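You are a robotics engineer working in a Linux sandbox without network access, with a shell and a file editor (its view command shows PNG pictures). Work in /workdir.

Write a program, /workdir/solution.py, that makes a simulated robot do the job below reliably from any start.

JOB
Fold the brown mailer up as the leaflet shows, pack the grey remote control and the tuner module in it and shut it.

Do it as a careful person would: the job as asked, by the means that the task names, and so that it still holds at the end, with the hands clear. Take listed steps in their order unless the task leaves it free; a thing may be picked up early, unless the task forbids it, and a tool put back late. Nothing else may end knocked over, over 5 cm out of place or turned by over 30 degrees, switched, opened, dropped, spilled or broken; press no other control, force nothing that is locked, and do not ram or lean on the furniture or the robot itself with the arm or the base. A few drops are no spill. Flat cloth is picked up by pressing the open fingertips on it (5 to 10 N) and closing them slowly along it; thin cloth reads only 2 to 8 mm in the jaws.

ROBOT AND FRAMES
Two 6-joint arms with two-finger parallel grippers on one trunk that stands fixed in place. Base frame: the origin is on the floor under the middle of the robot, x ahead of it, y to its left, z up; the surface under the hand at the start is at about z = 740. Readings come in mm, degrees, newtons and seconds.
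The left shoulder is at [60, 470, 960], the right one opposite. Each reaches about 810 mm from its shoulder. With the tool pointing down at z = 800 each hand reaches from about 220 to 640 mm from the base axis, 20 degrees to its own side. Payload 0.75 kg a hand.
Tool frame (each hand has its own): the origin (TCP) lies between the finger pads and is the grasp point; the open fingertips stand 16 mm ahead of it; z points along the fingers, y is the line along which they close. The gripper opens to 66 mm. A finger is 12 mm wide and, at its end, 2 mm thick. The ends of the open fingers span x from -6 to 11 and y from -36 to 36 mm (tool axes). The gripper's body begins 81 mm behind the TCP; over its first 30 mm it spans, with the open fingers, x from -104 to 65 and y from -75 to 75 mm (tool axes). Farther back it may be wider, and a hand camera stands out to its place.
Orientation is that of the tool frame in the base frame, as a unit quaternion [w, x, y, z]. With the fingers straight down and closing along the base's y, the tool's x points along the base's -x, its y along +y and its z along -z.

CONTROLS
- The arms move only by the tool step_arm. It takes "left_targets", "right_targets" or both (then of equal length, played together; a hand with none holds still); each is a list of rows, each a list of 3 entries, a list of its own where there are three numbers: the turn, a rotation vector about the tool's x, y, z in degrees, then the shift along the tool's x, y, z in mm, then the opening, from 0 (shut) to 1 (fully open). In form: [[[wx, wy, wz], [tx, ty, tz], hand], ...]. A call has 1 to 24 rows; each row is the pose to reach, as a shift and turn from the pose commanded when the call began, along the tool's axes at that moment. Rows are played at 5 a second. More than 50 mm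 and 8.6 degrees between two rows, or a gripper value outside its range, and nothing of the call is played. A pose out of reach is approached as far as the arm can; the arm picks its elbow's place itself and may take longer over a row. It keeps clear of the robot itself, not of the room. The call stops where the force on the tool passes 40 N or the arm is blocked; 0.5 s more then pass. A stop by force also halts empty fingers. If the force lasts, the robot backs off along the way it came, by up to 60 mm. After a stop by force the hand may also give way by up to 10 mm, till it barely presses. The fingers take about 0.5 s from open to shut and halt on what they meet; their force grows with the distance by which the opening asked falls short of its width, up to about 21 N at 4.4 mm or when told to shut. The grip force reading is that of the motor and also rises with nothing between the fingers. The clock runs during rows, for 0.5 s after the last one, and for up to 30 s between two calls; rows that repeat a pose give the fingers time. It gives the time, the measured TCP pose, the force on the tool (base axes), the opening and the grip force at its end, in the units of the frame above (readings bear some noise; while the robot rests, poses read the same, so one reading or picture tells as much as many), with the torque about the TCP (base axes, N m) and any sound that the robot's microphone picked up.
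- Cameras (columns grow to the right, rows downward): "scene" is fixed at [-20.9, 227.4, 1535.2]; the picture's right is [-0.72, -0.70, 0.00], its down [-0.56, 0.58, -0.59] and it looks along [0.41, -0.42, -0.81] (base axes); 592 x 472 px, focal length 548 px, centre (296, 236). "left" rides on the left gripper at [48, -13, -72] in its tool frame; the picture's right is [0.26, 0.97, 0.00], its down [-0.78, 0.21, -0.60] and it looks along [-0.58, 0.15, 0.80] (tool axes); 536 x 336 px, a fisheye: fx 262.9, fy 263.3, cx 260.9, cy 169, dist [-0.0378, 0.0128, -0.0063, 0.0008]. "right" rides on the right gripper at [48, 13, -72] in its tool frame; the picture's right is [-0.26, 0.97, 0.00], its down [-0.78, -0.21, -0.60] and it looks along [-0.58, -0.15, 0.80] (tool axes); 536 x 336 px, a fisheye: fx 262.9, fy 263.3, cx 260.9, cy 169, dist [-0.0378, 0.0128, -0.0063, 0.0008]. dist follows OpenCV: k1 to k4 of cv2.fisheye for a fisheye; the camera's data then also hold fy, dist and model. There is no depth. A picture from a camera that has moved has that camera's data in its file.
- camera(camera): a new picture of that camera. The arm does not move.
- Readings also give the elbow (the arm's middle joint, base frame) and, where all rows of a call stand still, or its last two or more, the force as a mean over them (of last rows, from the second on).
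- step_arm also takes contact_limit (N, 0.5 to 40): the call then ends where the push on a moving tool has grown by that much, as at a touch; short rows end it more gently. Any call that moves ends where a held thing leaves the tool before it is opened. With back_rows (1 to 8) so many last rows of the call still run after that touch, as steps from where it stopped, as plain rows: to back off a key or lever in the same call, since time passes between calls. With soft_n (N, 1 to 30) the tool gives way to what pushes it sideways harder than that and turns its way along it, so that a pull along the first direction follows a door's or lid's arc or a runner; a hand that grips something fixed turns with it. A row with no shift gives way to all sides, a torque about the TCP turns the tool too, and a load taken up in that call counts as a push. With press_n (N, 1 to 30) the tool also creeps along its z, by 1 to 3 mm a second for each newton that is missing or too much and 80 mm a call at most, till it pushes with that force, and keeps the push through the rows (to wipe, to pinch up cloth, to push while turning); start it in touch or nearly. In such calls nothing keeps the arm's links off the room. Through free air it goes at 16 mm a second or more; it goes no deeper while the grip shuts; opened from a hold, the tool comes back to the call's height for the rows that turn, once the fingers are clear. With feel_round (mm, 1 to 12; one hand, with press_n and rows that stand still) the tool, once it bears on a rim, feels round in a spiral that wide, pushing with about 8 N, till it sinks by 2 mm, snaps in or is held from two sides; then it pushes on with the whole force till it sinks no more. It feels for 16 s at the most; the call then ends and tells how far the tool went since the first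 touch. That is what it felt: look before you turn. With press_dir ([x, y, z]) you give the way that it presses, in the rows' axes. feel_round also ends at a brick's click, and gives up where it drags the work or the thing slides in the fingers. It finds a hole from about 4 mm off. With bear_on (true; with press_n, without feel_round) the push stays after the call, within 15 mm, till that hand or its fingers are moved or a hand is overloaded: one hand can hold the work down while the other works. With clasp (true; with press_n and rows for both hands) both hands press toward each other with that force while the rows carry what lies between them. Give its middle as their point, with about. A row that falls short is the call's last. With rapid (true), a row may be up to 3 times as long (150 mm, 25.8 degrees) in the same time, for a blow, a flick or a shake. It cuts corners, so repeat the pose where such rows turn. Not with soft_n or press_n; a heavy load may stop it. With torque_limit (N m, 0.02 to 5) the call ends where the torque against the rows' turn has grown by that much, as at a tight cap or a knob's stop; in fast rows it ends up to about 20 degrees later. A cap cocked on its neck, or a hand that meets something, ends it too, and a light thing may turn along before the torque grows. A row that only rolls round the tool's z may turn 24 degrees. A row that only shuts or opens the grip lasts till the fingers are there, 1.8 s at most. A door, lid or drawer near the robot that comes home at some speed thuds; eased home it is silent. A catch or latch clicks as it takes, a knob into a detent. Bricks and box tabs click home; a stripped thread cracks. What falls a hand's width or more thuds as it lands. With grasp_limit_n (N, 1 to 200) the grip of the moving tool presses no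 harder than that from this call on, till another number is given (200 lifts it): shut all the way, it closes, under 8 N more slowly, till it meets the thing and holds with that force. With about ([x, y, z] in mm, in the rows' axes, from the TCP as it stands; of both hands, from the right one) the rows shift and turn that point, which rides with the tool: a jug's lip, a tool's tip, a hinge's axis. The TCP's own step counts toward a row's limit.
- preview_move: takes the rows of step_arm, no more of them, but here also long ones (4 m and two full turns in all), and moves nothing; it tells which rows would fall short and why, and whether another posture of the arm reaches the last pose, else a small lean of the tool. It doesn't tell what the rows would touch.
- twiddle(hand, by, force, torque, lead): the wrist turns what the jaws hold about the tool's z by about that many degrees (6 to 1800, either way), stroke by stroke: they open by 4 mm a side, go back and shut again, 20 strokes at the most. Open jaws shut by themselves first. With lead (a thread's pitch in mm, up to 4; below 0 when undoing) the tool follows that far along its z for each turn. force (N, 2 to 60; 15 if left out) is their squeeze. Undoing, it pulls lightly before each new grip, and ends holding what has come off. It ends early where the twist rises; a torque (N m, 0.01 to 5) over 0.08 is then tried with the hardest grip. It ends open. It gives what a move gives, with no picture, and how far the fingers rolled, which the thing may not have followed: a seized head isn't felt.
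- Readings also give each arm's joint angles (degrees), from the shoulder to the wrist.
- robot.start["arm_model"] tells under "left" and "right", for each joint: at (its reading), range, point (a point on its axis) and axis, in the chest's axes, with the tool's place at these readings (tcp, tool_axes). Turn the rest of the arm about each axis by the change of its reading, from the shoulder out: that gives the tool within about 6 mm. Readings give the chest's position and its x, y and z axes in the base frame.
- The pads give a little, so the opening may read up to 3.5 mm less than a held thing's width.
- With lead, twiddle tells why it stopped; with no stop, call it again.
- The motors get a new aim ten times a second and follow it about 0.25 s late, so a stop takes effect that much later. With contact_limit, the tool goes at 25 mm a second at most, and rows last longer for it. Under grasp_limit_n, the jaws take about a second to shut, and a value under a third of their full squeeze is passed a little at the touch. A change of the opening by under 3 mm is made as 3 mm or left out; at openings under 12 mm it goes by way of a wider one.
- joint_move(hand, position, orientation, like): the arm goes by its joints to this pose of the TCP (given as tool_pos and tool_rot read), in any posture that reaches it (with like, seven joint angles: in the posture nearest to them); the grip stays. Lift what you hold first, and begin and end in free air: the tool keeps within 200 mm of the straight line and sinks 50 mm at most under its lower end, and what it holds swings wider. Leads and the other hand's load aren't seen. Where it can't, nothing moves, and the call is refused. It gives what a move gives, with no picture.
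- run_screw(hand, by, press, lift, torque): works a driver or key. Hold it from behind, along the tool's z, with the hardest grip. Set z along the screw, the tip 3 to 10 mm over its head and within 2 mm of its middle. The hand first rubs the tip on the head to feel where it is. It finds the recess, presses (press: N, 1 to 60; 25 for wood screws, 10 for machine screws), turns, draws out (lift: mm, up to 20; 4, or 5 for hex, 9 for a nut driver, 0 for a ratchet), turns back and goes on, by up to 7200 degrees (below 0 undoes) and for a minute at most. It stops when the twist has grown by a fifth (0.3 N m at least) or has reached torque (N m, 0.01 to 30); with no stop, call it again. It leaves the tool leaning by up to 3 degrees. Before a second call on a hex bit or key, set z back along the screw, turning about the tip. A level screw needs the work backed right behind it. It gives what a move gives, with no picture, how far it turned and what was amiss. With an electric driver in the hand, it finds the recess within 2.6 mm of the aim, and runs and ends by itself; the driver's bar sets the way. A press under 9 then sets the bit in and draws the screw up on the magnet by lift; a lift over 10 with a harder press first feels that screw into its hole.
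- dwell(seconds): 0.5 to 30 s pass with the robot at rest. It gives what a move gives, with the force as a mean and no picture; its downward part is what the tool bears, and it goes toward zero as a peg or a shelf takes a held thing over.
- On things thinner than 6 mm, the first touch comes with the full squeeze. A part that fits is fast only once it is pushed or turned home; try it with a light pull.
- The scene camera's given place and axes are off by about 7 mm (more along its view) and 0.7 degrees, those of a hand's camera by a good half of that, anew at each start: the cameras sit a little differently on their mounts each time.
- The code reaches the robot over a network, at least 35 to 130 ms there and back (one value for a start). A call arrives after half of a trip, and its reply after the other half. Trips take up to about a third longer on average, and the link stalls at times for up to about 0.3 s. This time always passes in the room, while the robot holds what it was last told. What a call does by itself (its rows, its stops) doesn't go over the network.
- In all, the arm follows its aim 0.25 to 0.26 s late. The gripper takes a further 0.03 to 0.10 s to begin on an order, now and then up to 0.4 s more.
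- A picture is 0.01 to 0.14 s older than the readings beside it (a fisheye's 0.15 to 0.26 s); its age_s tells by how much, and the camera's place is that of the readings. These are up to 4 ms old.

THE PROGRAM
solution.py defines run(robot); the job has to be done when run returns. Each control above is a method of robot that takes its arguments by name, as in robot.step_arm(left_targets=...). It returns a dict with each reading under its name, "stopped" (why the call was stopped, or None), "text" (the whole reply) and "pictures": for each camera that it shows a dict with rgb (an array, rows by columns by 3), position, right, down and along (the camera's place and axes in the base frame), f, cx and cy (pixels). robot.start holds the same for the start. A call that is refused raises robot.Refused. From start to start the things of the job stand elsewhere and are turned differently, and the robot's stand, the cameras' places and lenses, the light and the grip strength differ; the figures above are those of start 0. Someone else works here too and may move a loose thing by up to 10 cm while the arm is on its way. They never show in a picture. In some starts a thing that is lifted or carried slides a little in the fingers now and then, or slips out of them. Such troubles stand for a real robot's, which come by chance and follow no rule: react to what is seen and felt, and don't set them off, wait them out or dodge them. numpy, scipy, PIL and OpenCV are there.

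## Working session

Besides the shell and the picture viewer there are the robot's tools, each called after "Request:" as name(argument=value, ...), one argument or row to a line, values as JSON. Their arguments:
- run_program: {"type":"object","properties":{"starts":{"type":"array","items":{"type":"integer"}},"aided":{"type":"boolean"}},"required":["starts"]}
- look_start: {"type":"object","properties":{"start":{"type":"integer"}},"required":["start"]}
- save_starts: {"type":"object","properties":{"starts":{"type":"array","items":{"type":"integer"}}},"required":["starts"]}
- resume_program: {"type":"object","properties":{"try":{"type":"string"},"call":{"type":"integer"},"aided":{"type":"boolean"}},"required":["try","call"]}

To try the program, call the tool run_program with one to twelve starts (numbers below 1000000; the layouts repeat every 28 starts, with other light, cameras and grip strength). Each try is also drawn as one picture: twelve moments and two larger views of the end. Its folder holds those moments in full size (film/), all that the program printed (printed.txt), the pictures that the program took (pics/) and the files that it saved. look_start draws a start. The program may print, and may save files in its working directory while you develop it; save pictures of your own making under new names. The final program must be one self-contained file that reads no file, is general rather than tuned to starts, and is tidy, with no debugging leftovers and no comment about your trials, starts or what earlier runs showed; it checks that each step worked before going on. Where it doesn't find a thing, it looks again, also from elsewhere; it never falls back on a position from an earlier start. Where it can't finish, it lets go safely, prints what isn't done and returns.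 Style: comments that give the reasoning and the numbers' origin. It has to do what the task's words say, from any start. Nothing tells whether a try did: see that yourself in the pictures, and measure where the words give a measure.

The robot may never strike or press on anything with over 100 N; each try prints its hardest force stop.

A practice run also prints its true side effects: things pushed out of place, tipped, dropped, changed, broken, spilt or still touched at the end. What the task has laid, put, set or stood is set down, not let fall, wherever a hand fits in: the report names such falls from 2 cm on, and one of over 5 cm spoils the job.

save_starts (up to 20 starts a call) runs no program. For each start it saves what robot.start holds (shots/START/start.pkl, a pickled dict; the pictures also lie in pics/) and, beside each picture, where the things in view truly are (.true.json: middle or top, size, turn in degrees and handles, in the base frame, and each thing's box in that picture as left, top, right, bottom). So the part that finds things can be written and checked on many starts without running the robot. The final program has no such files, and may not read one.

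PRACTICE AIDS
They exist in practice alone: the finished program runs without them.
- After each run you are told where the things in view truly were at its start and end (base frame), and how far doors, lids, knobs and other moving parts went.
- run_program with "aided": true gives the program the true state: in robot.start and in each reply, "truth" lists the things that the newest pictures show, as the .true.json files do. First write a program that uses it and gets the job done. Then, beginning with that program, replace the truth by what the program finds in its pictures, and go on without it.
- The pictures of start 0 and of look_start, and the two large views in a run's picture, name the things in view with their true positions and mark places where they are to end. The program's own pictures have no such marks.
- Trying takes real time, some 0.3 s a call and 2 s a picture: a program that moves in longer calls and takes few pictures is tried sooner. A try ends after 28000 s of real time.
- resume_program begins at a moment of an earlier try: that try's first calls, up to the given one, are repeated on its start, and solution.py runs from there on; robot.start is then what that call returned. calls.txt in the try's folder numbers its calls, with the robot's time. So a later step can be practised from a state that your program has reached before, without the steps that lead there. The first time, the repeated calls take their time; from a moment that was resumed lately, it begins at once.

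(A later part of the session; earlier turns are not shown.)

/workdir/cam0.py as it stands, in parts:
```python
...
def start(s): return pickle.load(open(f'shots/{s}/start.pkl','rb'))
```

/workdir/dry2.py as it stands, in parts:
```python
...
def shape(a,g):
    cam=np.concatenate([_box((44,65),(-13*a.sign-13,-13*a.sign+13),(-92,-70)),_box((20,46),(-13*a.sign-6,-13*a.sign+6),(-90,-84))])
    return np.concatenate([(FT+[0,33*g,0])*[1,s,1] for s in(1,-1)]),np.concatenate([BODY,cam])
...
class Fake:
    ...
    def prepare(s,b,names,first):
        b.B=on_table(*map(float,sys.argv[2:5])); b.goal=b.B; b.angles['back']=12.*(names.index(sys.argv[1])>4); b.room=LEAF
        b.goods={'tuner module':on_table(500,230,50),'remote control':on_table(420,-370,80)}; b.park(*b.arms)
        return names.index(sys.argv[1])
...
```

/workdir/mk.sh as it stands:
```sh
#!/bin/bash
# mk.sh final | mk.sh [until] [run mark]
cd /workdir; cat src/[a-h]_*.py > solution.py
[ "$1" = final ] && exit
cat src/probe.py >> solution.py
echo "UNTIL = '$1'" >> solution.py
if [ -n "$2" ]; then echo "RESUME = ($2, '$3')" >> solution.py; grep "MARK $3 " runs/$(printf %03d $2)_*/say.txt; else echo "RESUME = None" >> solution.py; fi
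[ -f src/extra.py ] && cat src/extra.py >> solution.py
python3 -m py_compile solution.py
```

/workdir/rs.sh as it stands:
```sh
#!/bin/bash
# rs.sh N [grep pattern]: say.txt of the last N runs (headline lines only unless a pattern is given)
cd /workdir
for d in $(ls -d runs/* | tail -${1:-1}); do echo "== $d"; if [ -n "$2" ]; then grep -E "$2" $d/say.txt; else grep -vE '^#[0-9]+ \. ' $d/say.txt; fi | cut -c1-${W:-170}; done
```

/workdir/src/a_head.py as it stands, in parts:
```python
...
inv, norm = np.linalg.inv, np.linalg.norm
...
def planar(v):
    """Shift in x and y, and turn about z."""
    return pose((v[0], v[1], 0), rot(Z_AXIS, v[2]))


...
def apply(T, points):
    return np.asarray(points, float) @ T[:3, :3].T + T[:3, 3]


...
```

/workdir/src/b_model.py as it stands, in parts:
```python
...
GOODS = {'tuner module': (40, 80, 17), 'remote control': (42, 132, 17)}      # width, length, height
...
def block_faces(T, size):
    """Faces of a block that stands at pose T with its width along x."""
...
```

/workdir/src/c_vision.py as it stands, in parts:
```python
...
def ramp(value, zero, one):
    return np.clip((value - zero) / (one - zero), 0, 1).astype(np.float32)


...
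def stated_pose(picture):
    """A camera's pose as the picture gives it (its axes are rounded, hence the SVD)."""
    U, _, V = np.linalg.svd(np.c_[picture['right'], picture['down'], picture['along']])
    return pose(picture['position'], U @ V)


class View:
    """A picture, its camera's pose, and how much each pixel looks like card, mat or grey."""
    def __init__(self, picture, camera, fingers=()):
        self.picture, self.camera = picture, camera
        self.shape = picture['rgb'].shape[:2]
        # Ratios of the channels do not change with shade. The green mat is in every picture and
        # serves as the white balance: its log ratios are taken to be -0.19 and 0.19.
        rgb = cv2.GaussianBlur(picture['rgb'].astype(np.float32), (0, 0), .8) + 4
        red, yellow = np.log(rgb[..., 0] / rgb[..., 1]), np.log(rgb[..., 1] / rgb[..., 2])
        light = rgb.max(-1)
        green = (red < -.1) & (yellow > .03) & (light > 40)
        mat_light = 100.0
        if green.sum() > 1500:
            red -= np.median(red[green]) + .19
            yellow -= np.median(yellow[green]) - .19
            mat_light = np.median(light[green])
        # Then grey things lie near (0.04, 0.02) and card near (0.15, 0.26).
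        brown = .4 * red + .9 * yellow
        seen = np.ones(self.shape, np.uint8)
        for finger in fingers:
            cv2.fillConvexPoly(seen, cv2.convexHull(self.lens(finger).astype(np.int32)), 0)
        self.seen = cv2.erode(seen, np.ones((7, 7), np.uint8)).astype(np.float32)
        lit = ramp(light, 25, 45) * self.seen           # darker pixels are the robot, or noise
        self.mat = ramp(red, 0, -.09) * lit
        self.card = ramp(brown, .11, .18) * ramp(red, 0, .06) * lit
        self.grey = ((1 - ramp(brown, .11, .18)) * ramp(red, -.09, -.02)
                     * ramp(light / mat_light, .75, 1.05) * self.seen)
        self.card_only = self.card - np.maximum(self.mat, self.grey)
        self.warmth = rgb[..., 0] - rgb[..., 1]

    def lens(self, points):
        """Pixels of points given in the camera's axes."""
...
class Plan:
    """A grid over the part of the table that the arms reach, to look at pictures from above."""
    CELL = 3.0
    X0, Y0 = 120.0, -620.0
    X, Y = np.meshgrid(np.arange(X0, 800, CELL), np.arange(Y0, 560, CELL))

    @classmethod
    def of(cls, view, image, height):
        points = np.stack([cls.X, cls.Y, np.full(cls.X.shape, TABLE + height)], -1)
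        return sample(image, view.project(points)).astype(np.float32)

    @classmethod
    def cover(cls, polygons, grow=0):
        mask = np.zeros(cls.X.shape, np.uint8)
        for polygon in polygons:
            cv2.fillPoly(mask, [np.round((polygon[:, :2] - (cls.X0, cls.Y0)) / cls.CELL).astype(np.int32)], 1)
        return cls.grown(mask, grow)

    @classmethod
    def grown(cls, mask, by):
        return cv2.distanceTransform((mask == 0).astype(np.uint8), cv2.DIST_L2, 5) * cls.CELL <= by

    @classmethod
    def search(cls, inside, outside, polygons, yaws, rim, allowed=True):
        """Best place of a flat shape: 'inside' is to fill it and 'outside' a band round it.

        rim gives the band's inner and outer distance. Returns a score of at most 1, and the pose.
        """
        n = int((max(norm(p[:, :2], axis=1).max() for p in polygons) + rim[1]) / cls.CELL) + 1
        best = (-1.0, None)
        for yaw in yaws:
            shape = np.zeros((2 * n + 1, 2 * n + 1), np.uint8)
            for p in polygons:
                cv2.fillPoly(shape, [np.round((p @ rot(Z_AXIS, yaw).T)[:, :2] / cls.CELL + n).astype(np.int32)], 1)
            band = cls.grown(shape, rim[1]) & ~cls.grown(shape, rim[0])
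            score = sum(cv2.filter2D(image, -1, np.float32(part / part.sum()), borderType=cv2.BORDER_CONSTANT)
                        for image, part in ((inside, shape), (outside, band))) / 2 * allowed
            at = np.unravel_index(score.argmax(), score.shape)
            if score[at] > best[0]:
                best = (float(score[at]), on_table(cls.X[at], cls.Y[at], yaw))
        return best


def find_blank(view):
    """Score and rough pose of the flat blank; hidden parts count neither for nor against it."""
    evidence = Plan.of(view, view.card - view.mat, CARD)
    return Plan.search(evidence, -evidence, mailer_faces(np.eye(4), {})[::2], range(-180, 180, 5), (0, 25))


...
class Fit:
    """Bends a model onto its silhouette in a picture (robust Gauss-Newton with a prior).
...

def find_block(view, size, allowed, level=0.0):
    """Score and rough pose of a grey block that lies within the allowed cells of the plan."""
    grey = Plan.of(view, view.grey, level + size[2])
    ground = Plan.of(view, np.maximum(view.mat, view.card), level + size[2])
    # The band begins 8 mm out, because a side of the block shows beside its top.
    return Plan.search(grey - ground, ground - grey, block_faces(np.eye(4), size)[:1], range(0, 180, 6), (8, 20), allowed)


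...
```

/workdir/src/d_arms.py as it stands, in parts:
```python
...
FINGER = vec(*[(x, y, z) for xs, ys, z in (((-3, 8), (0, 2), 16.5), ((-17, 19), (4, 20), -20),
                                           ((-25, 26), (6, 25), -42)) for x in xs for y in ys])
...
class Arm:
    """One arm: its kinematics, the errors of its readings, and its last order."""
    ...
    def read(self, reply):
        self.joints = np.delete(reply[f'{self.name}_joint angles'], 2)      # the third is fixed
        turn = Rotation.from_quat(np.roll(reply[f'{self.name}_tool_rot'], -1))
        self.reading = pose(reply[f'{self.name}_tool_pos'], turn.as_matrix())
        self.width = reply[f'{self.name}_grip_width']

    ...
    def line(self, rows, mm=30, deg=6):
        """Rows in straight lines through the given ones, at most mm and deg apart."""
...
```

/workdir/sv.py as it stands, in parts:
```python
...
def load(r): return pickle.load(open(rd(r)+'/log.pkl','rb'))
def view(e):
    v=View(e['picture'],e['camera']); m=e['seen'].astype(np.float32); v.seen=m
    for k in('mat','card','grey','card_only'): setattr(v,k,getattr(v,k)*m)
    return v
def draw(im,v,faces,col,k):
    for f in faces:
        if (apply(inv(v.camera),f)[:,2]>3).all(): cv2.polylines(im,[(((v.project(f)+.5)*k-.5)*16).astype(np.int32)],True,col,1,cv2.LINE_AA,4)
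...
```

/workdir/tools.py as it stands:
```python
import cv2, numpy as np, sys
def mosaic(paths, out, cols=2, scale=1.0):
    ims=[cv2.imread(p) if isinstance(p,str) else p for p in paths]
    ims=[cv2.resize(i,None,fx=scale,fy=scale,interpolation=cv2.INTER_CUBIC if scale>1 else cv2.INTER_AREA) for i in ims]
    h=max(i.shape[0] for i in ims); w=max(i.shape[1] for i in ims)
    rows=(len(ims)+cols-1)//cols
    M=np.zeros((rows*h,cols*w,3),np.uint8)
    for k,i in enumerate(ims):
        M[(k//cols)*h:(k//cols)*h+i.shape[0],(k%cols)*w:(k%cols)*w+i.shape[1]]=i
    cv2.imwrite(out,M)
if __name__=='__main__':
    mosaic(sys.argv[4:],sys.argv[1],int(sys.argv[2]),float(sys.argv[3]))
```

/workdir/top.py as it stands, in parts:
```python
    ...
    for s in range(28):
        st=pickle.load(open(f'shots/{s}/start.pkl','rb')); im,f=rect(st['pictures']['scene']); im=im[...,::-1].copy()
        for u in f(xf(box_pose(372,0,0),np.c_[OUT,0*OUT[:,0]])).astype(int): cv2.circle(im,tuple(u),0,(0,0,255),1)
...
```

```bash
cd /workdir && ./rs.sh 2 'find|BLOCK|MARK|FAIL|SURVEY' && python3 -c "
import sv
for r in ('77_8','77_25'):
    print([(e['n'],e['cam'][0],e['by']) for e in sv.load(r) if 'sight' not in e['by']])
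"; ls; ls shots | head -50; cat shots/8/pics/*scene*.true.json | head -c 3000
```

```text
== runs/077_start25
#23 MARK set_up t 42.2 real 20 
#26 . find 132 0.43 [678. 127.  90.]
#26 . find 132 0.80 [ 492. -305.  150.]
#26 . find 80 0.50 [672. 127.  90.]
#26 . find 80 0.64 [ 660. -257.   90.]
#29 . find 132 0.64 [645.  76. 174.]
#29 . find 132 0.74 [ 678. -260.   84.]
#29 . find 80 0.76 [354. 226.  36.]
#29 . find 80 0.77 [354. 229.  30.]
#33 . find 80 0.55 [354. 229.  36.]
#33 BLOCK _fit_block:3 n128 s0.65 e0.17 [354. 230.  33.] off [-7.   2.7 -0.6]
#35 BLOCK _fit_block:3 n119 s0.61 e0.15 [355. 228.  34.] off [-6.   1.1  0.1]
#44 . find 132 0.44 [678. 124.  90.]
#44 . find 132 0.80 [ 492. -305.  150.]
#44 . find 80 0.58 [351. 319.   6.]
#44 . find 80 0.65 [ 657. -257.   90.]
#47 . find 132 0.65 [642.  73.   0.]
#47 . find 132 0.73 [ 678. -257.   84.]
#47 . find 80 0.74 [351. 316.   6.]
#47 . find 80 0.78 [354. 316.   0.]
#57 SURVEY slide_blank:25 r True n441 s1.00 e0.27 B [348. -21.   7.] off [-4.6  1.1 -0.3] 
#64 SURVEY slide_blank:25 r True n490 s1.00 e0.20 B [354. -11.   2.] off [-6.   2.2  0.4] 
#102 MARK make_room t 186.4 real 99 
== runs/077_start8
#23 MARK set_up t 42.1 real 20 
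#26 . find 132 0.58 [597. 448.   0.]
#26 . find 132 0.73 [ 399. -413.   90.]
#26 . find 80 0.54 [585. 406.  90.]
#26 . find 80 0.41 [345. 181.  36.]
#29 . find 132 0.49 [339. 175.  42.]
#29 . find 132 0.48 [ 399. -407.   90.]
#32 . find 132 0.51 [597. 451.   0.]
#32 . find 132 0.68 [ 408. -413.   90.]
#32 . find 80 0.64 [336. 202.  42.]
#32 . find 80 0.29 [ 489. -311.  102.]
#32 FAIL ['make_room:1026', 'clear_table:967', 'locate_goods:868'] Trouble('the tuner module or the remote control was not found')
[(2, 's', 'find_blank:6'), (25, 'l', 'find_goods:2'), (26, 'r', 'find_goods:2'), (28, 'l', 'find_goods:2'), (29, 'r', 'find_goods:2'), (31, 'l', 'find_goods:2'), (32, 'r', 'find_goods:2')]
[(2, 's', 'find_blank:6'), (25, 'l', 'find_goods:2'), (26, 'r', 'find_goods:2'), (28, 'l', 'find_goods:2'), (29, 'r', 'find_goods:2'), (30, 'l', 'clear_table:4'), (31, 'r', 'clear_table:4'), (33, 'l', 'pick:9'), (35, 'l', 'pick:14'), (43, 'l', 'find_goods:2'), (44, 'r', 'find_goods:2'), (46, 'l', 'find_goods:2'), (47, 'r', 'find_goods:2'), (48, 'l', 'clear_table:4'), (49, 'r', 'clear_table:4'), (57, 'r', 'slide_blank:25'), (64, 'r', 'slide_blank:25')]
__pycache__
an1.py
an2.py
an3.py
cam0.py
clear.py
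dev
dq.py
dry.py
dry2.py
dv.py
mk.sh
pics
rs.sh
runs
shots
side.py
solution.py
src
srch.py
start0
sv.py
tools.py
top.py
tr.py
v
0
1
10
11
12
13
14
15
16
17
18
19
2
20
21
22
23
24
25
26
27
28
29
3
30
31
32
33
34
35
36
37
38
39
4
5
6
7
8
9
{"time_s": 0.0, "things": [{"name": "brown mailer", "centre": [372.0, -133.0, 741.0], "size": [186.0, 113.0, 3.0], "yaw": -59.0, "tilt": 0, "foot_top_z": [740.0, 743.0], "box": [226, 221, 353, 313]}, {"name": "grey remote control", "centre": [409.0, -410.0, 749.0], "size": [42.0, 132.0, 17.0], "yaw": 88.0, "tilt": 0, "foot_top_z": [740.0, 757.0], "box": [326, 370, 425, 424]}, {"name": "brown mailer inside", "top": [375.0, -131.0, 743.0], "size": [142.0, 86.0], "yaw": -59.0}, {"name": "tuner module", "centre": [347.0, 184.0, 748.0], "size": [40.0, 80.0, 17.0], "yaw": -135.0, "tilt": 0, "foot_top_z": [740.0, 757.0], "box": [209, 142, 248, 168]}, {"name": "brown mailer left wall top", "centre": [290.0, 2.0, 741.0], "moves": "turns", "axis": [0.86, 0.52, 0.0], "pivot": [292.0, -1.0, 741.0], "now": 0.0, "shut_open": [90.0, 0.0], "box": [201, 206, 245, 238]}, {"name": "brown mailer left inner wall", "centre": [273.0, 31.0, 741.0], "handles": [[261.0, 50.0, 741.0]], "moves": "turns", "axis": [0.86, 0.52, 0.0], "pivot": [289.0, 5.0, 741.0], "now": 0.0, "shut_open": [90.0, 0.0], "box": [180, 193, 244, 237]}, {"name": "brown mailer left outer wall", "centre": [308.0, -27.0, 741.0], "moves": "turns", "axis": [0.86, 0.52, 0.0], "pivot": [324.0, -53.0, 741.0], "now": -0.0, "shut_open": [90.0, 0.0], "box": [201, 206, 271, 256]}, {"name": "brown mailer left back ear", "centre": [386.0, 10.0, 741.0], "handles": [[372.0, 25.0, 741.0]], "moves": "turns", "axis": [0.86, 0.52, 0.0], "pivot": [400.0, -10.0, 741.0], "now": 0.0, "shut_open": [90.0, 0.0], "box":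 [254, 197, 293, 221]}, {"name": "brown mailer left front ear", "centre": [239.0, -79.0, 741.0], "handles": [[232.0, -60.0, 741.0]], "moves": "turns", "axis": [0.86, 0.52, 0.0], "pivot": [250.0, -101.0, 741.0], "now": -0.0, "shut_open": [90.0, 0.0], "box": [189, 244, 226, 276]}, {"name": "brown mailer right front ear", "centre": [358.0, -275.0, 741.0], "handles": [[372.0, -290.0, 741.0]], "moves": "turns", "axis": [-0.86, -0.52, 0.0], "pivot": [344.0, -255.0, 741.0], "now": -0.0, "shut_open": [90.0, 0.0], "box": [283, 312, 332, 348]}, {"name": "brown mailer right wall top", "centre": [454.0, -268.0, 741.0], "moves": "turns", "axis": [-0.86, -0.52, 0.0], "pivot": [452.0, -265.0, 741.0], "now": 0.0, "shut_open": [90.0, 0.0], "box": [343, 290, 386, 334]}, {"name": "brown mailer right outer wall", "centre": [436.0, -239.0, 741.0], "moves": "turns", "axis": [-0.86, -0.52, 0.0], "pivot": [420.0, -213.0, 741.0], "now": -0.0, "shut_open": [90.0, 0.0], "box": [310, 271, 385, 335]}, {"name": "brown mailer right inner wall", "centre": [471.0, -296.0, 741.0], "handles": [[483.0, -315.0, 741.0]], "moves": "turns", "axis": [-0.86, -0.52, 0.0], "pivot": [455.0, -271.0, 741.0], "now": 0.0, "shut_open": [90.0, 0.0], "box": [345, 293, 416, 356]}, {"name": "brown mailer left lid wing", "centre": [466.0, 46.0, 741.0], "handles": [[465.0, 71.0, 741.0]], "moves": "turns", "axis": [0.86, 0.52, 0.0], "pivot": [476.0, 26.0, 741.0], "now"
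```

```bash
cd /workdir && cat tools.py | head -30; python3 - <<'E'
import cv2,glob
from tools import mosaic
ims=[]
for s in (0,1,2,3,8,25):
    im=cv2.imread(f'shots/{s}/pics/000_scene.png'); cv2.putText(im,str(s),(3,20),0,.7,(0,255,255),2); ims.append(im)
mosaic(ims,'v/b.png',3,1)
E
M=p python3 sv.py 77_8:25,26,28,29,31,32
```

```text
import cv2, numpy as np, sys
def mosaic(paths, out, cols=2, scale=1.0):
    ims=[cv2.imread(p) if isinstance(p,str) else p for p in paths]
    ims=[cv2.resize(i,None,fx=scale,fy=scale,interpolation=cv2.INTER_CUBIC if scale>1 else cv2.INTER_AREA) for i in ims]
    h=max(i.shape[0] for i in ims); w=max(i.shape[1] for i in ims)
    rows=(len(ims)+cols-1)//cols
    M=np.zeros((rows*h,cols*w,3),np.uint8)
    for k,i in enumerate(ims):
        M[(k//cols)*h:(k//cols)*h+i.shape[0],(k%cols)*w:(k%cols)*w+i.shape[1]]=i
    cv2.imwrite(out,M)
if __name__=='__main__':
    mosaic(sys.argv[4:],sys.argv[1],int(sys.argv[2]),float(sys.argv[3]))
```

View /workdir/v/b.png

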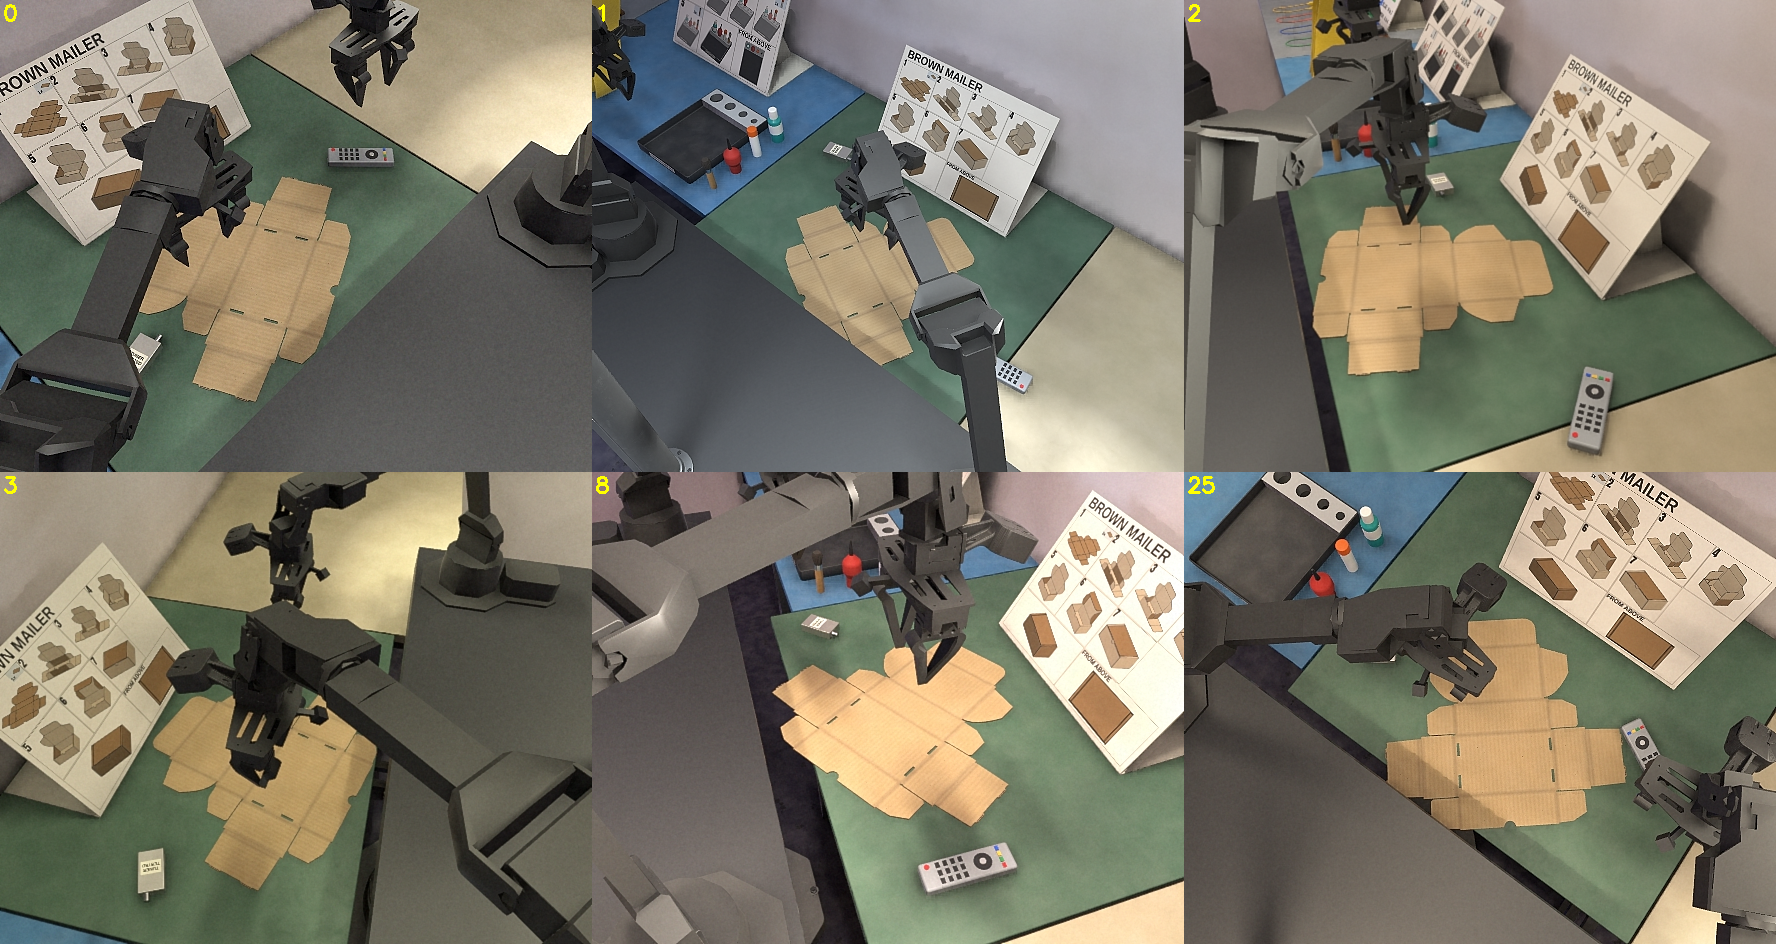

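View /workdir/v/a.png

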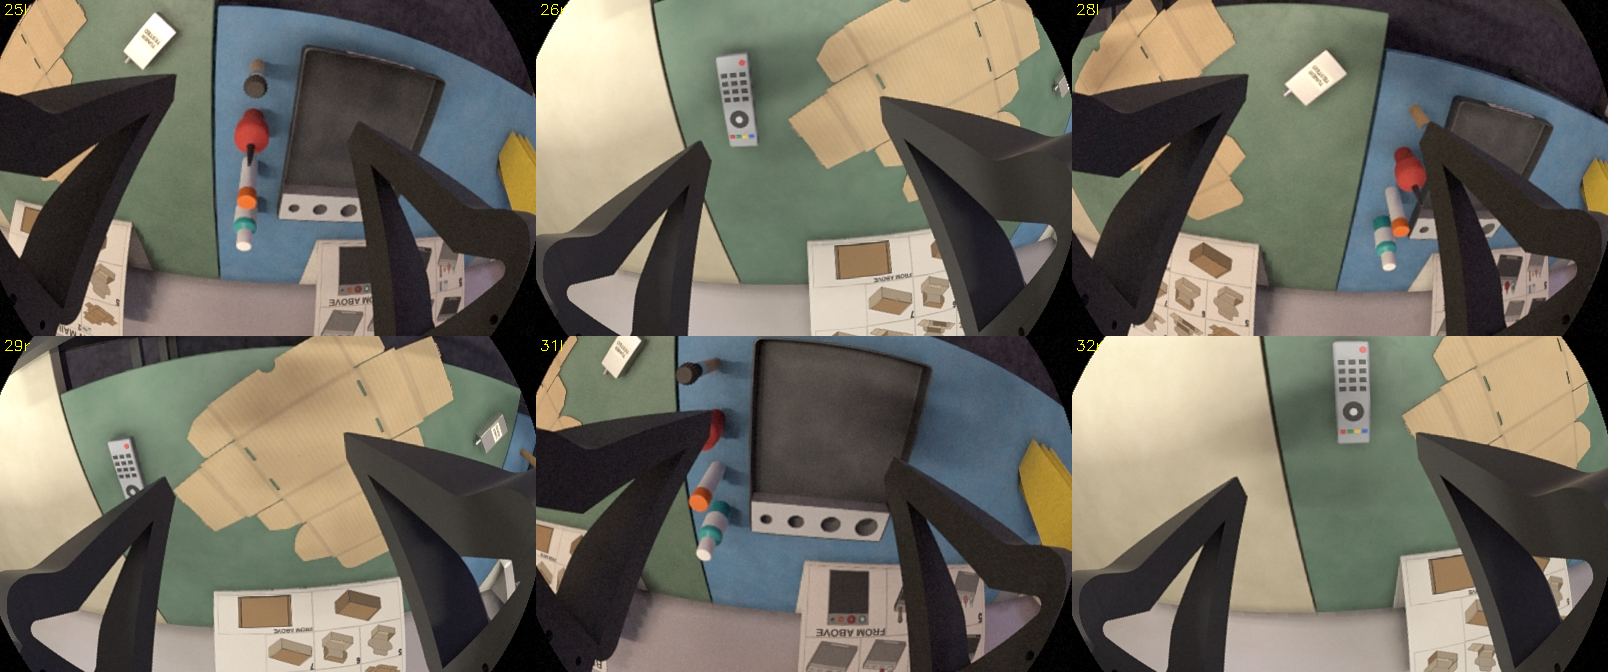

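```bash
cd /workdir && cat > st.py <<'E'
import json,glob,pickle,collections
exec(open('sv.py').read().split("if __name__")[0])
def truth(s):
    T={}
    for f in glob.glob(f'shots/{s}/pics/*.true.json'):
        for t in json.load(open(f))['things']: T[t['name']]=t
    return T
if __name__=='__main__':
    names=collections.Counter()
    for s in range(28):
        T=truth(s)
        if s<12: T.update(truth(s+28))
        names.update(k for k in T if 'mailer ' not in k)
        g=lambda k:(T[k]['centre'][:2]+[T[k]['yaw']]) if k in T else None
        o=[(k[:5],[int(x) for x in t['centre'][:2]],int(t.get('foot_top_z',[0,0])[1])) for k,t in T.items() if 'mailer' not in k and k not in('tuner module','grey remote control') and 'centre' in t]
        o=[x for x in o if x[2]>790 and x[1][1]>0]
        print(s,'M',g('brown mailer'),'T',g('tuner module'),'R',g('grey remote control'),'clutter y',min([x[1][1] for x in o],default=None),[x[1][0] for x in o if x[1][1]<min(y[1][1] for y in o)+20])
    print(names)
E
python3 st.py | sed 's/\.0//g'
```

```text
0 M [361, -106, -63] T [397, 141, -163] R [426, -423, -47] clutter y None []
1 M [330, 71, -116] T [609, 355, -167] R [354, -310, -173] clutter y 527 [325, 400, 475]
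2 M [333, 73, -105] T [510, 319, 180] R [523, -306, 141] clutter y None []
3 M [341, 79, -105] T [520, 322, 24] R [311, -274, -155] clutter y 477 [400, 475, 325]
4 M [367, 23, -96] T [483, 320, 82] R [560, -171, -102] clutter y 477 [375, 450]
5 M [357, -5, -59] T [500, 271, 139] R [460, -317, 11] clutter y None []
6 M [336, -3, -71] T [454, 307, -47] R [463, -222, -77] clutter y None []
7 M [319, 57, -76] T [379, 362, 26] R [361, -206, -60] clutter y 527 [475, 400, 550, 325]
8 M [372, -133, -59] T [347, 184, -135] R [409, -410, 88] clutter y None []
9 M [333, 26, -90] T [360, 407, 8] R [506, -238, 109] clutter y None []
10 M [372, -4, -90] T [395, 300, 51] R [371, -353, 87] clutter y 377 [325]
11 M [340, 21, -67] T [535, 278, 138] R [476, -299, 159] clutter y 427 [325, 400]
12 M [354, -31, -109] T [350, 244, -54] R [353, -326, -74] clutter y None []
13 M [349, -31, -90] T [579, 234, -170] R [447, -281, 134] clutter y 783 [745]
14 M [330, 7, -72] T [473, 278, -141] R [467, -293, -180] clutter y None []
15 M [327, -54, -61] T [463, 268, -93] R [447, -406, -172] clutter y None []
16 M [347, -30, -86] T [364, 293, 118] R [384, -312, 68] clutter y 427 [325, 400, 475]
17 M [354, -12, -89] T [577, 223, -29] R [323, -406, -30] clutter y 427 [325, 400, 475, 550]
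18 M [395, -142, -91] T [518, 158, 179] R [502, -474, -29] clutter y None []
19 M [332, -49, -109] T [378, 244, 178] R [504, -293, 107] clutter y None []
20 M [378, -158, -57] T [533, 161, 36] R [566, -400, 11] clutter y None []
21 M [350, 24, -71] T [499, 290, -105] R [460, -251, -175] clutter y None []
22 M [359, 17, -90] T [488, 243, 155] R [557, -242, 47] clutter y None []
23 M [363, 8, -93] T [341, 328, 125] R [320, -305, 74] clutter y None []
24 M [350, -128, -67] T [566, 190, 25] R [484, -343, 114] clutter y 377 [325, 400]
25 M [335, -102, -50] T [361, 227, 34] R [503, -306, 152] clutter y None []
26 M [353, 32, -97] T [545, 254, 46] R [506, -212, 44] clutter y None []
27 M [352, -115, -65] T [386, 183, -13] R [347, -419, -129] clutter y None []
Counter({'brown mailer': 28, 'grey remote control': 28, 'tuner module': 28, 'lens brush': 9, 'air blower': 8, 'caddy': 5, 'swab tube': 5, 'screen cleaner': 2, 'leaflet': 1})
```

```bash
cd /workdir && python3 - <<'E'
from st import *
seen=set()
for s in range(40):
    for k,t in truth(s).items():
        if 'mailer ' not in k and k not in seen: seen.add(k); print(s,{a:b for a,b in t.items() if a!='box'})
E
cat > pv.py <<'E'
from st import *
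def plan_rgb(v,h=0):
    return np.dstack([Plan.of(v,v.picture['rgb'][...,c].astype(np.float32),h) for c in (2,1,0)]).astype(np.uint8)
if __name__=='__main__':
    ims=[]
    for s in range(28):
        st=pickle.load(open(f'shots/{s}/start.pkl','rb')); p=st['pictures']['scene']; v=View(p,stated_pose(p))
        im=np.ascontiguousarray(plan_rgb(v).transpose(1,0,2)[::-1,::-1]); cv2.putText(im,str(s),(3,14),0,.5,(0,255,255),1)
        for y in (300,400): c=int((560-y)/3); cv2.line(im,(c,0),(c,8),(0,0,255),1)
        ims.append(im)
    mosaic(ims,'v/a.png',5,1)
E
python3 pv.py
```

```text
0 {'name': 'brown mailer', 'centre': [361.0, -106.0, 741.0], 'size': [186.0, 113.0, 3.0], 'yaw': -63.0, 'tilt': 0, 'foot_top_z': [740.0, 743.0]}
0 {'name': 'grey remote control', 'centre': [426.0, -423.0, 749.0], 'size': [42.0, 132.0, 17.0], 'yaw': -47.0, 'tilt': 0, 'foot_top_z': [740.0, 757.0]}
0 {'name': 'tuner module', 'centre': [397.0, 141.0, 748.0], 'size': [40.0, 80.0, 17.0], 'yaw': -163.0, 'tilt': 0, 'foot_top_z': [740.0, 757.0]}
1 {'name': 'lens brush', 'centre': [325.0, 527.0, 789.0], 'size': [23.0, 23.0, 98.0], 'yaw': -90.0, 'tilt': 0, 'foot_top_z': [740.0, 838.0]}
1 {'name': 'caddy', 'centre': [430.0, 683.0, 754.0], 'size': [210.0, 280.0, 28.0], 'yaw': -90.0, 'tilt': 0, 'foot_top_z': [740.0, 768.0]}
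1 {'name': 'air blower', 'centre': [400.0, 527.0, 796.0], 'size': [42.0, 42.0, 112.0], 'yaw': -90.0, 'tilt': 0, 'foot_top_z': [740.0, 852.0]}
1 {'name': 'swab tube', 'centre': [475.0, 527.0, 785.0], 'size': [25.0, 25.0, 90.0], 'yaw': -90.0, 'tilt': 0, 'foot_top_z': [740.0, 830.0]}
13 {'name': 'leaflet', 'centre': [745.0, 783.0, 873.0], 'size': [420.0, 193.0, 265.0], 'yaw': -90.0, 'tilt': 0, 'foot_top_z': [740.0, 1005.0]}
17 {'name': 'screen cleaner', 'centre': [550.0, 427.0, 792.0], 'size': [35.0, 35.0, 104.0], 'yaw': -90.0, 'tilt': 0, 'foot_top_z': [740.0, 844.0]}
```

View /workdir/v/a.png

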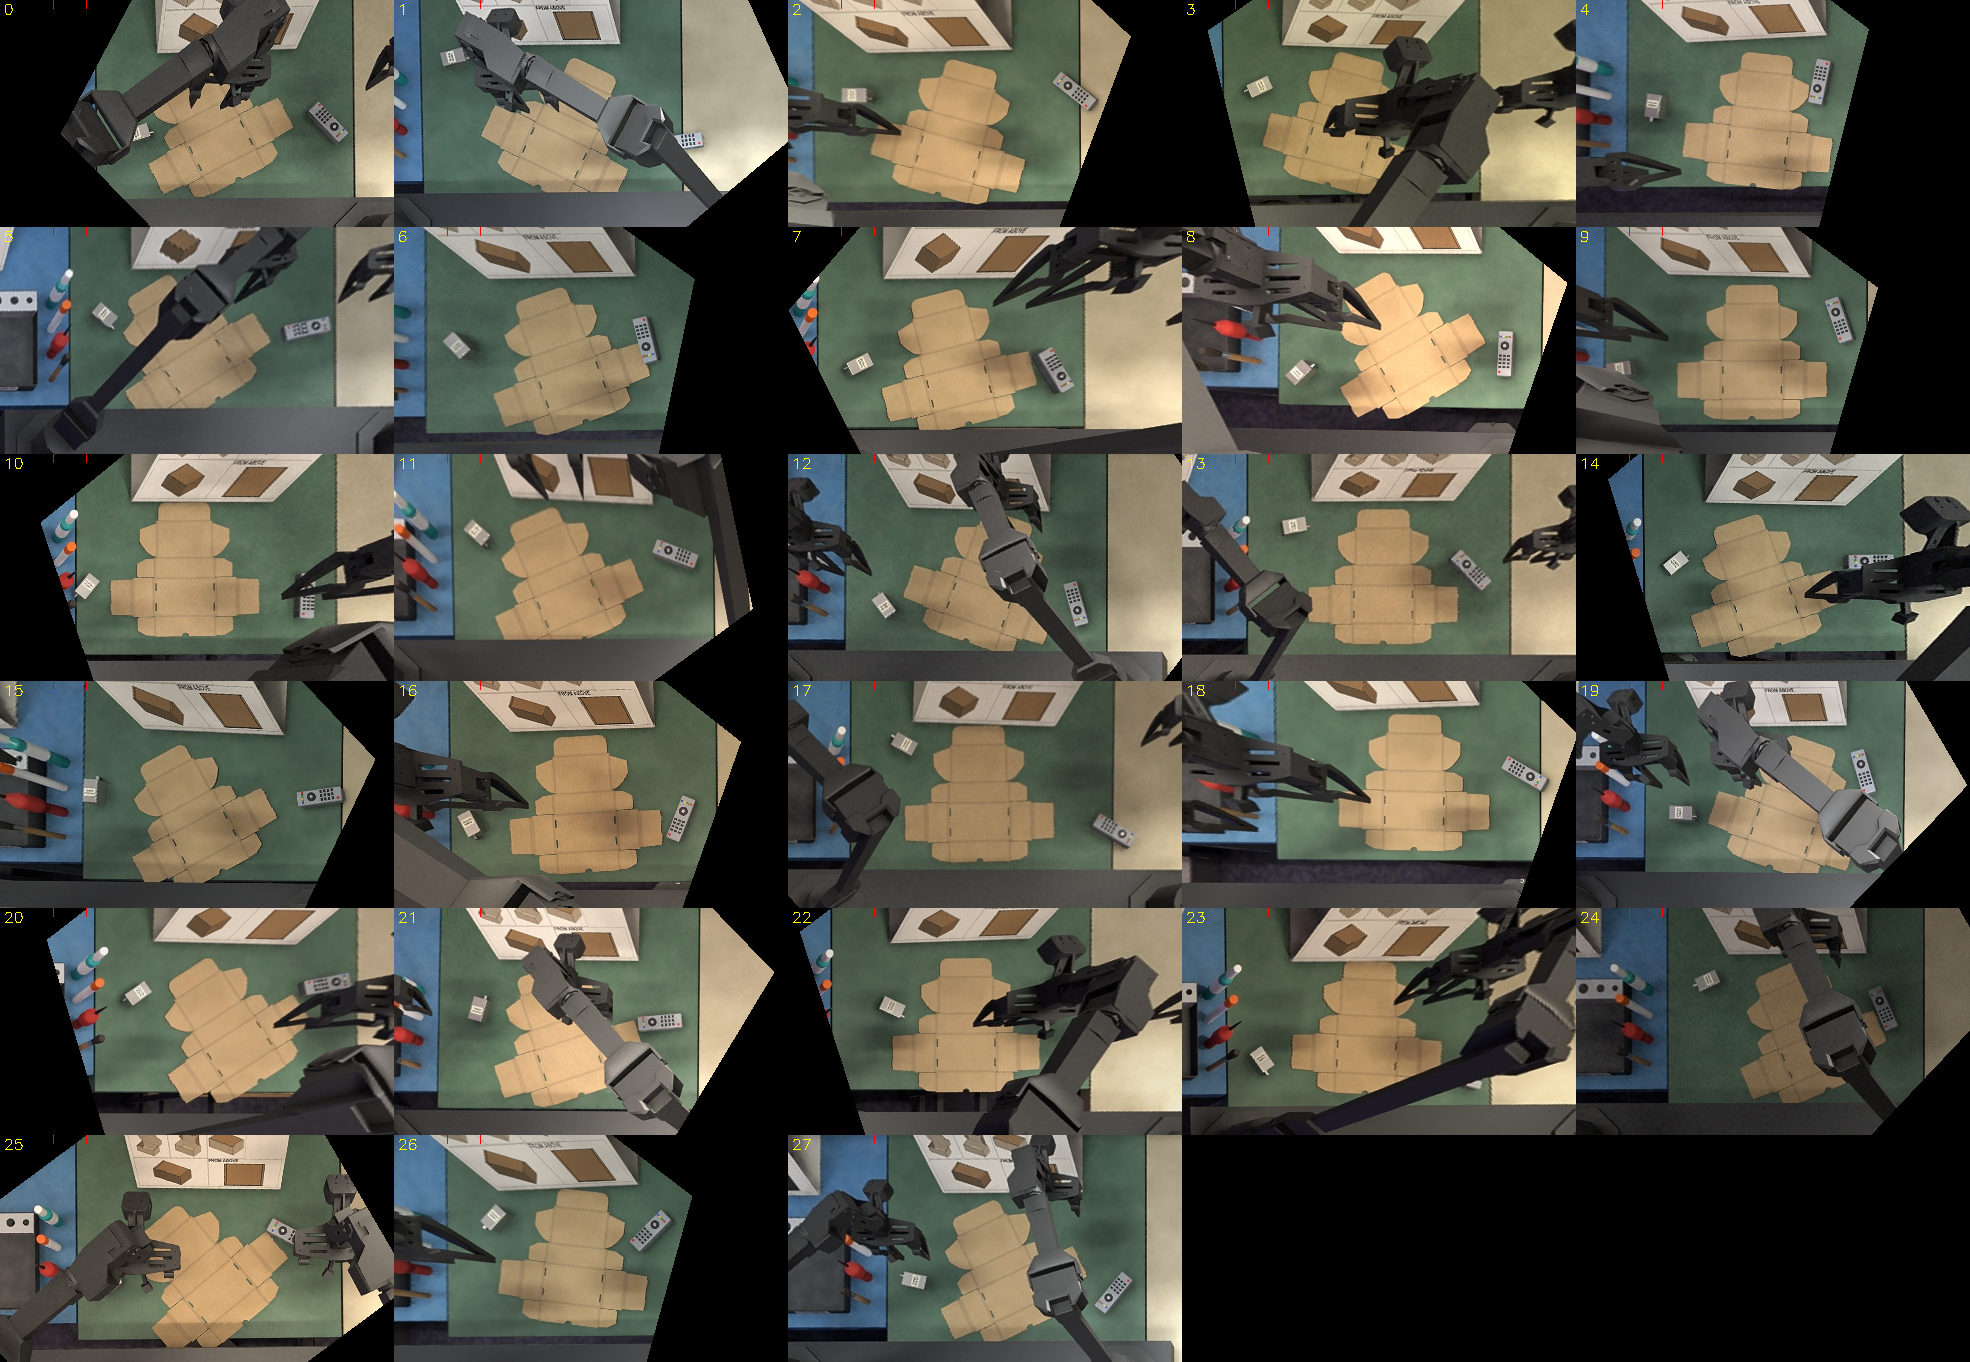

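```bash
cd /workdir && ./mk.sh && (WIDE=300 LEAF=660 timeout 280 python3 dry2.py prepare_left 376 -67 0 | tail -40) 
```

```text
22', 'crease_ear:1107', 'go:680', 'trace:676', 'play:1616', 'orders_for:625', 'next_order:581'] Trouble('the left hand cannot reach [460. -25. 795.]')
15 calls 35.4 s
```

```bash
cd /workdir && sed -i 's/^def clear_table(b): .*/def clear_table(b): b.goal=on_table(min(WORK_X,LEAF-END_X-8),-10,0)/' dry2.py && python3 - <<'E'
import re
s=open('/workdir/dry2.py').read()
s=s.replace("        b.goods={","""        k=names.index(sys.argv[1]); A=b.angles; b.edge=float(os.environ.get('EDGE',280))
        if k>names.index('prepare_right'): A.update({n:86. for n in A if 'ear' in n}); A.update({n:20. for n in A if 'inner' in n})
        if k>names.index('raise_lid'): A.update(front=88.,back=88.)
        for side in('left','right'):
            if k>names.index('lock_'+side): A.update({n:90. for n in A if n.startswith(side) and 'wing' not in n})
        if k>names.index('crease_right'): A.update({'tuck':54.,'right wing':91.})
        if k>names.index('crease_left'): A.update({'left wing':91.})
        b.goods={""")
open('/workdir/dry2.py','w').write(s)
E
grep -n "k>names" dry2.py | head -2; cat > /tmp/t.py <<'E'
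E
sed -i 's/^    left, right = bench.arms\n    bench.go(left, Row(left.row.pose, .4), wait=2)//' src/g_fold.py
(WIDE=300 LEAF=660 UNTIL=lock_left timeout 280 python3 dry2.py lock_left 376 -67 0 | tail -30) & (WIDE=300 LEAF=660 timeout 280 python3 dry2.py crease_left 360 -55 0 | tail -30); wait
```

```text
64:        if k>names.index('prepare_right'): A.update({n:86. for n in A if 'ear' in n}); A.update({n:20. for n in A if 'inner' in n})
65:        if k>names.index('raise_lid'): A.update(front=88.,back=88.)
   crease_wing:14 ['crease_left'] l~lwin:-4
   shut_lid:37 ['shut_lid'] rbody tuck:-4
   shut_lid:37 ['shut_lid'] rjoint:-1 rbody tuck:-5
   shut_lid:37 ['shut_lid'] rjoint:-1
   shut_lid:39 ['shut_lid'] rjoint:-2
   shut_lid:41 ['shut_lid'] rbody tuck:-5
ok
31 calls 77.39999999999999 s
   roll_side:23 ['lock_left'] lbody tuck:-5
   roll_side:23 ['lock_left'] lbody lid:-2 lbody tuck:-5 lbody lwin:-0 hands:-2
   roll_side:23 ['lock_left'] lbody lid:-3 lbody tuck:-5 lbody lwin:-0 hands:-3
   roll_side:23 ['lock_left'] lbody lid:-3 lbody tuck:-5 lbody lwin:-0 hands:-1
   roll_side:23 ['lock_left'] lbody lid:-2 lbody tuck:-5 lbody lwin:-0
   roll_side:24 ['lock_left'] lbody lid:-2 lbody tuck:-5 lbody lwin:-0
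   roll_side:27 ['lock_left'] lbody lid:-3 lbody tuck:-5 lbody lwin:-2
   roll_side:27 ['lock_left'] lbody lid:-4 lbody tuck:-5 lbody lwin:-4
   roll_side:28 ['lock_left'] lbody lid:-0
   roll_side:30 ['lock_left'] lbody tuck:-0
   roll_side:31 ['lock_left'] lbody tuck:-3
   roll_side:32 ['lock_left'] lbody tuck:-4
   roll_side:33 ['lock_left'] lbody tuck:-2
ok
40 calls 83.8 s
```

```bash
cd /workdir && python3 - <<'E'
s=open('src/c_vision.py').read()
old=s[s.index("        seen = np.ones(self.shape, np.uint8)\n"):s.index("        self.card_only =")]
new='''        # The corners of a fisheye's picture are black, and the fingers hide a part.
        seen = cv2.circle(np.zeros(self.shape, np.uint8), (int(picture['cx']), int(picture['cy'])),
                          int(1.05 * picture['f']), 1, -1)
        for finger in fingers:
            cv2.fillConvexPoly(seen, cv2.convexHull(self.lens(finger).astype(np.int32)), 0)
        self.seen = cv2.erode(seen, np.ones((7, 7), np.uint8)).astype(np.float32)
        # Very dark pixels have no hue to speak of, nor have those burnt out by a glint.
        hued = ramp(light, 25, 45) * ramp(rgb.min(-1), 245, 215) * self.seen
        self.mat = ramp(red, 0, -.09) * ramp(light / mat_light, 2.1, 1.7) * hued
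        self.green = self.mat * ramp(yellow, -.05, .05)
        self.card = ramp(brown, .11, .18) * ramp(red, 0, .06) * hued        # the bare table counts too
        self.ground = np.maximum(self.mat, self.card)
        self.grey = (self.seen - self.ground) * ramp(light / mat_light, .75, 1.05)
'''
s=s.replace(old,new)
old=s[s.index("def find_block("):]
new='''def find_block(views, size, allowed, level=0.0):
    """Score and rough pose of a colourless block that lies within the allowed cells of the plan."""
    evidence = Plan.mean(views, lambda view: view.seen - 2 * view.ground, level + size[2])
    # The band begins 8 mm out, because a side of the block shows beside its top.
    return Plan.search(evidence, block_faces(np.eye(4), size)[:1], range(0, 180, 6), (8, 20), allowed)


def fit_block(view, T, size):
    """A colourless block's pose from its outline, starting from T."""
    fit = Fit(view, lambda x: block_faces(inv(view.camera) @ T @ planar(x), size), (8, 8, 6),
              (view.seen - view.ground, view.ground, view.grey - view.ground), (12, 8, 5, 4))
    return T @ planar(fit.x), fit
'''
s=s.replace(old,new)
s=s.replace('''    @classmethod
    def cover(cls, polygons, grow=0):''','''    @classmethod
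    def mean(cls, views, layer, height):
        """A layer, averaged over the views that show each cell; 0 where none does."""
        return (sum(cls.of(view, layer(view), height) for view in views)
                / np.maximum(sum(cls.of(view, view.seen, height) for view in views), 1))

    @classmethod
    def cover(cls, polygons, grow=0):''')
s=s.replace('''    def search(cls, inside, outside, polygons, yaws, rim, allowed=True):
        """Best place of a flat shape: 'inside' is to fill it and 'outside' a band round it.
''','''    def search(cls, evidence, polygons, yaws, rim, allowed=True):
        """Best place of a flat shape: the evidence is to be 1 within it and -1 in a band round it.
''')
s=s.replace('''            score = sum(cv2.filter2D(image, -1, np.float32(part / part.sum()), borderType=cv2.BORDER_CONSTANT)
                        for image, part in ((inside, shape), (outside, band))) / 2 * allowed
''','''            kernel = np.float32(shape / shape.sum() - band / band.sum()) / 2
            score = cv2.filter2D(evidence, -1, kernel, borderType=cv2.BORDER_CONSTANT) * allowed
''')
s=s.replace("return Plan.search(evidence, -evidence, mailer","return Plan.search(evidence, mailer")
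open('src/c_vision.py','w').write(s)
s=open('sv.py').read()
s=s.replace("for k in('mat','card','grey','card_only')","for k in('mat','card','grey','card_only','ground','green')")
open('sv.py','w').write(s)
E
cat > tg.py <<'E'
from st import *
exec(open('src/d_arms.py').read())
def shot_view(s,cam):
    st=pickle.load(open(f'shots/{s}/start.pkl','rb')); p=st['pictures'][cam]
    if cam=='scene': return View(p,stated_pose(p))
    a=Arm(cam,1 if cam=='left' else -1,st)
    return View(p,stated_pose(p),[apply(inv(a.mount),(FINGER+(0,a.width/2,0))*(1,k,1)) for k in(1,-1)])
if __name__=='__main__':
    ims=[]
    for s in range(40):
      for cam in('left','right','scene'):
        v=shot_view(s,cam); T={t['name']:t for t in json.load(open(f'shots/{s}/pics/000_{cam}.true.json'))['things']}
        for n,k in(('tuner module','tuner module'),('remote control','grey remote control')):
            if k not in T: continue
            b=T[k]['box']; c=T[k]['centre']
            if min(b[0],b[1],v.shape[1]-b[2],v.shape[0]-b[3])<8 or v.seen[b[1]:b[3],b[0]:b[2]].mean()<.9: continue
            sc,P=find_block([v],GOODS[n],np.hypot(Plan.X-c[0],Plan.Y-c[1])<60)
            P2,fit=fit_block(v,P,GOODS[n])
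            if sc<.78 and cam!='scene' or sc<.0:
                x,y=(b[0]+b[2])//2,(b[1]+b[3])//2
                cr=lambda im:cv2.getRectSubPix(im,(130,130),(x,y))
                a=np.ascontiguousarray(v.picture['rgb'][...,::-1]); draw(a,v,block_faces(P2,GOODS[n])[1:2],(0,255,255),1)
                im=np.vstack([cr(a),cr((np.dstack([v.grey,v.mat+v.grey*.6,v.card])*255).clip(0,255).astype(np.uint8))])
                cv2.putText(im,f'{s}{cam[0]} {sc:.2f} {fit.share:.2f}',(2,12),0,.4,(0,255,255),1); ims.append(im)
            print(f'{s}{cam[0]}{n[0]}:{sc:.2f}',end=' ')
    mosaic(ims,'v/a.png',12,1)
E
python3 tg.py
```

```text
0lt:0.78 0rr:0.83 0st:0.55 0sr:0.90 Traceback (most recent call last):
  File "/workdir/tg.py", line 15, in <module>
    b=T[k]['box']; c=T[k]['centre']
      ~~~~^^^^^^^
KeyError: 'box'
```

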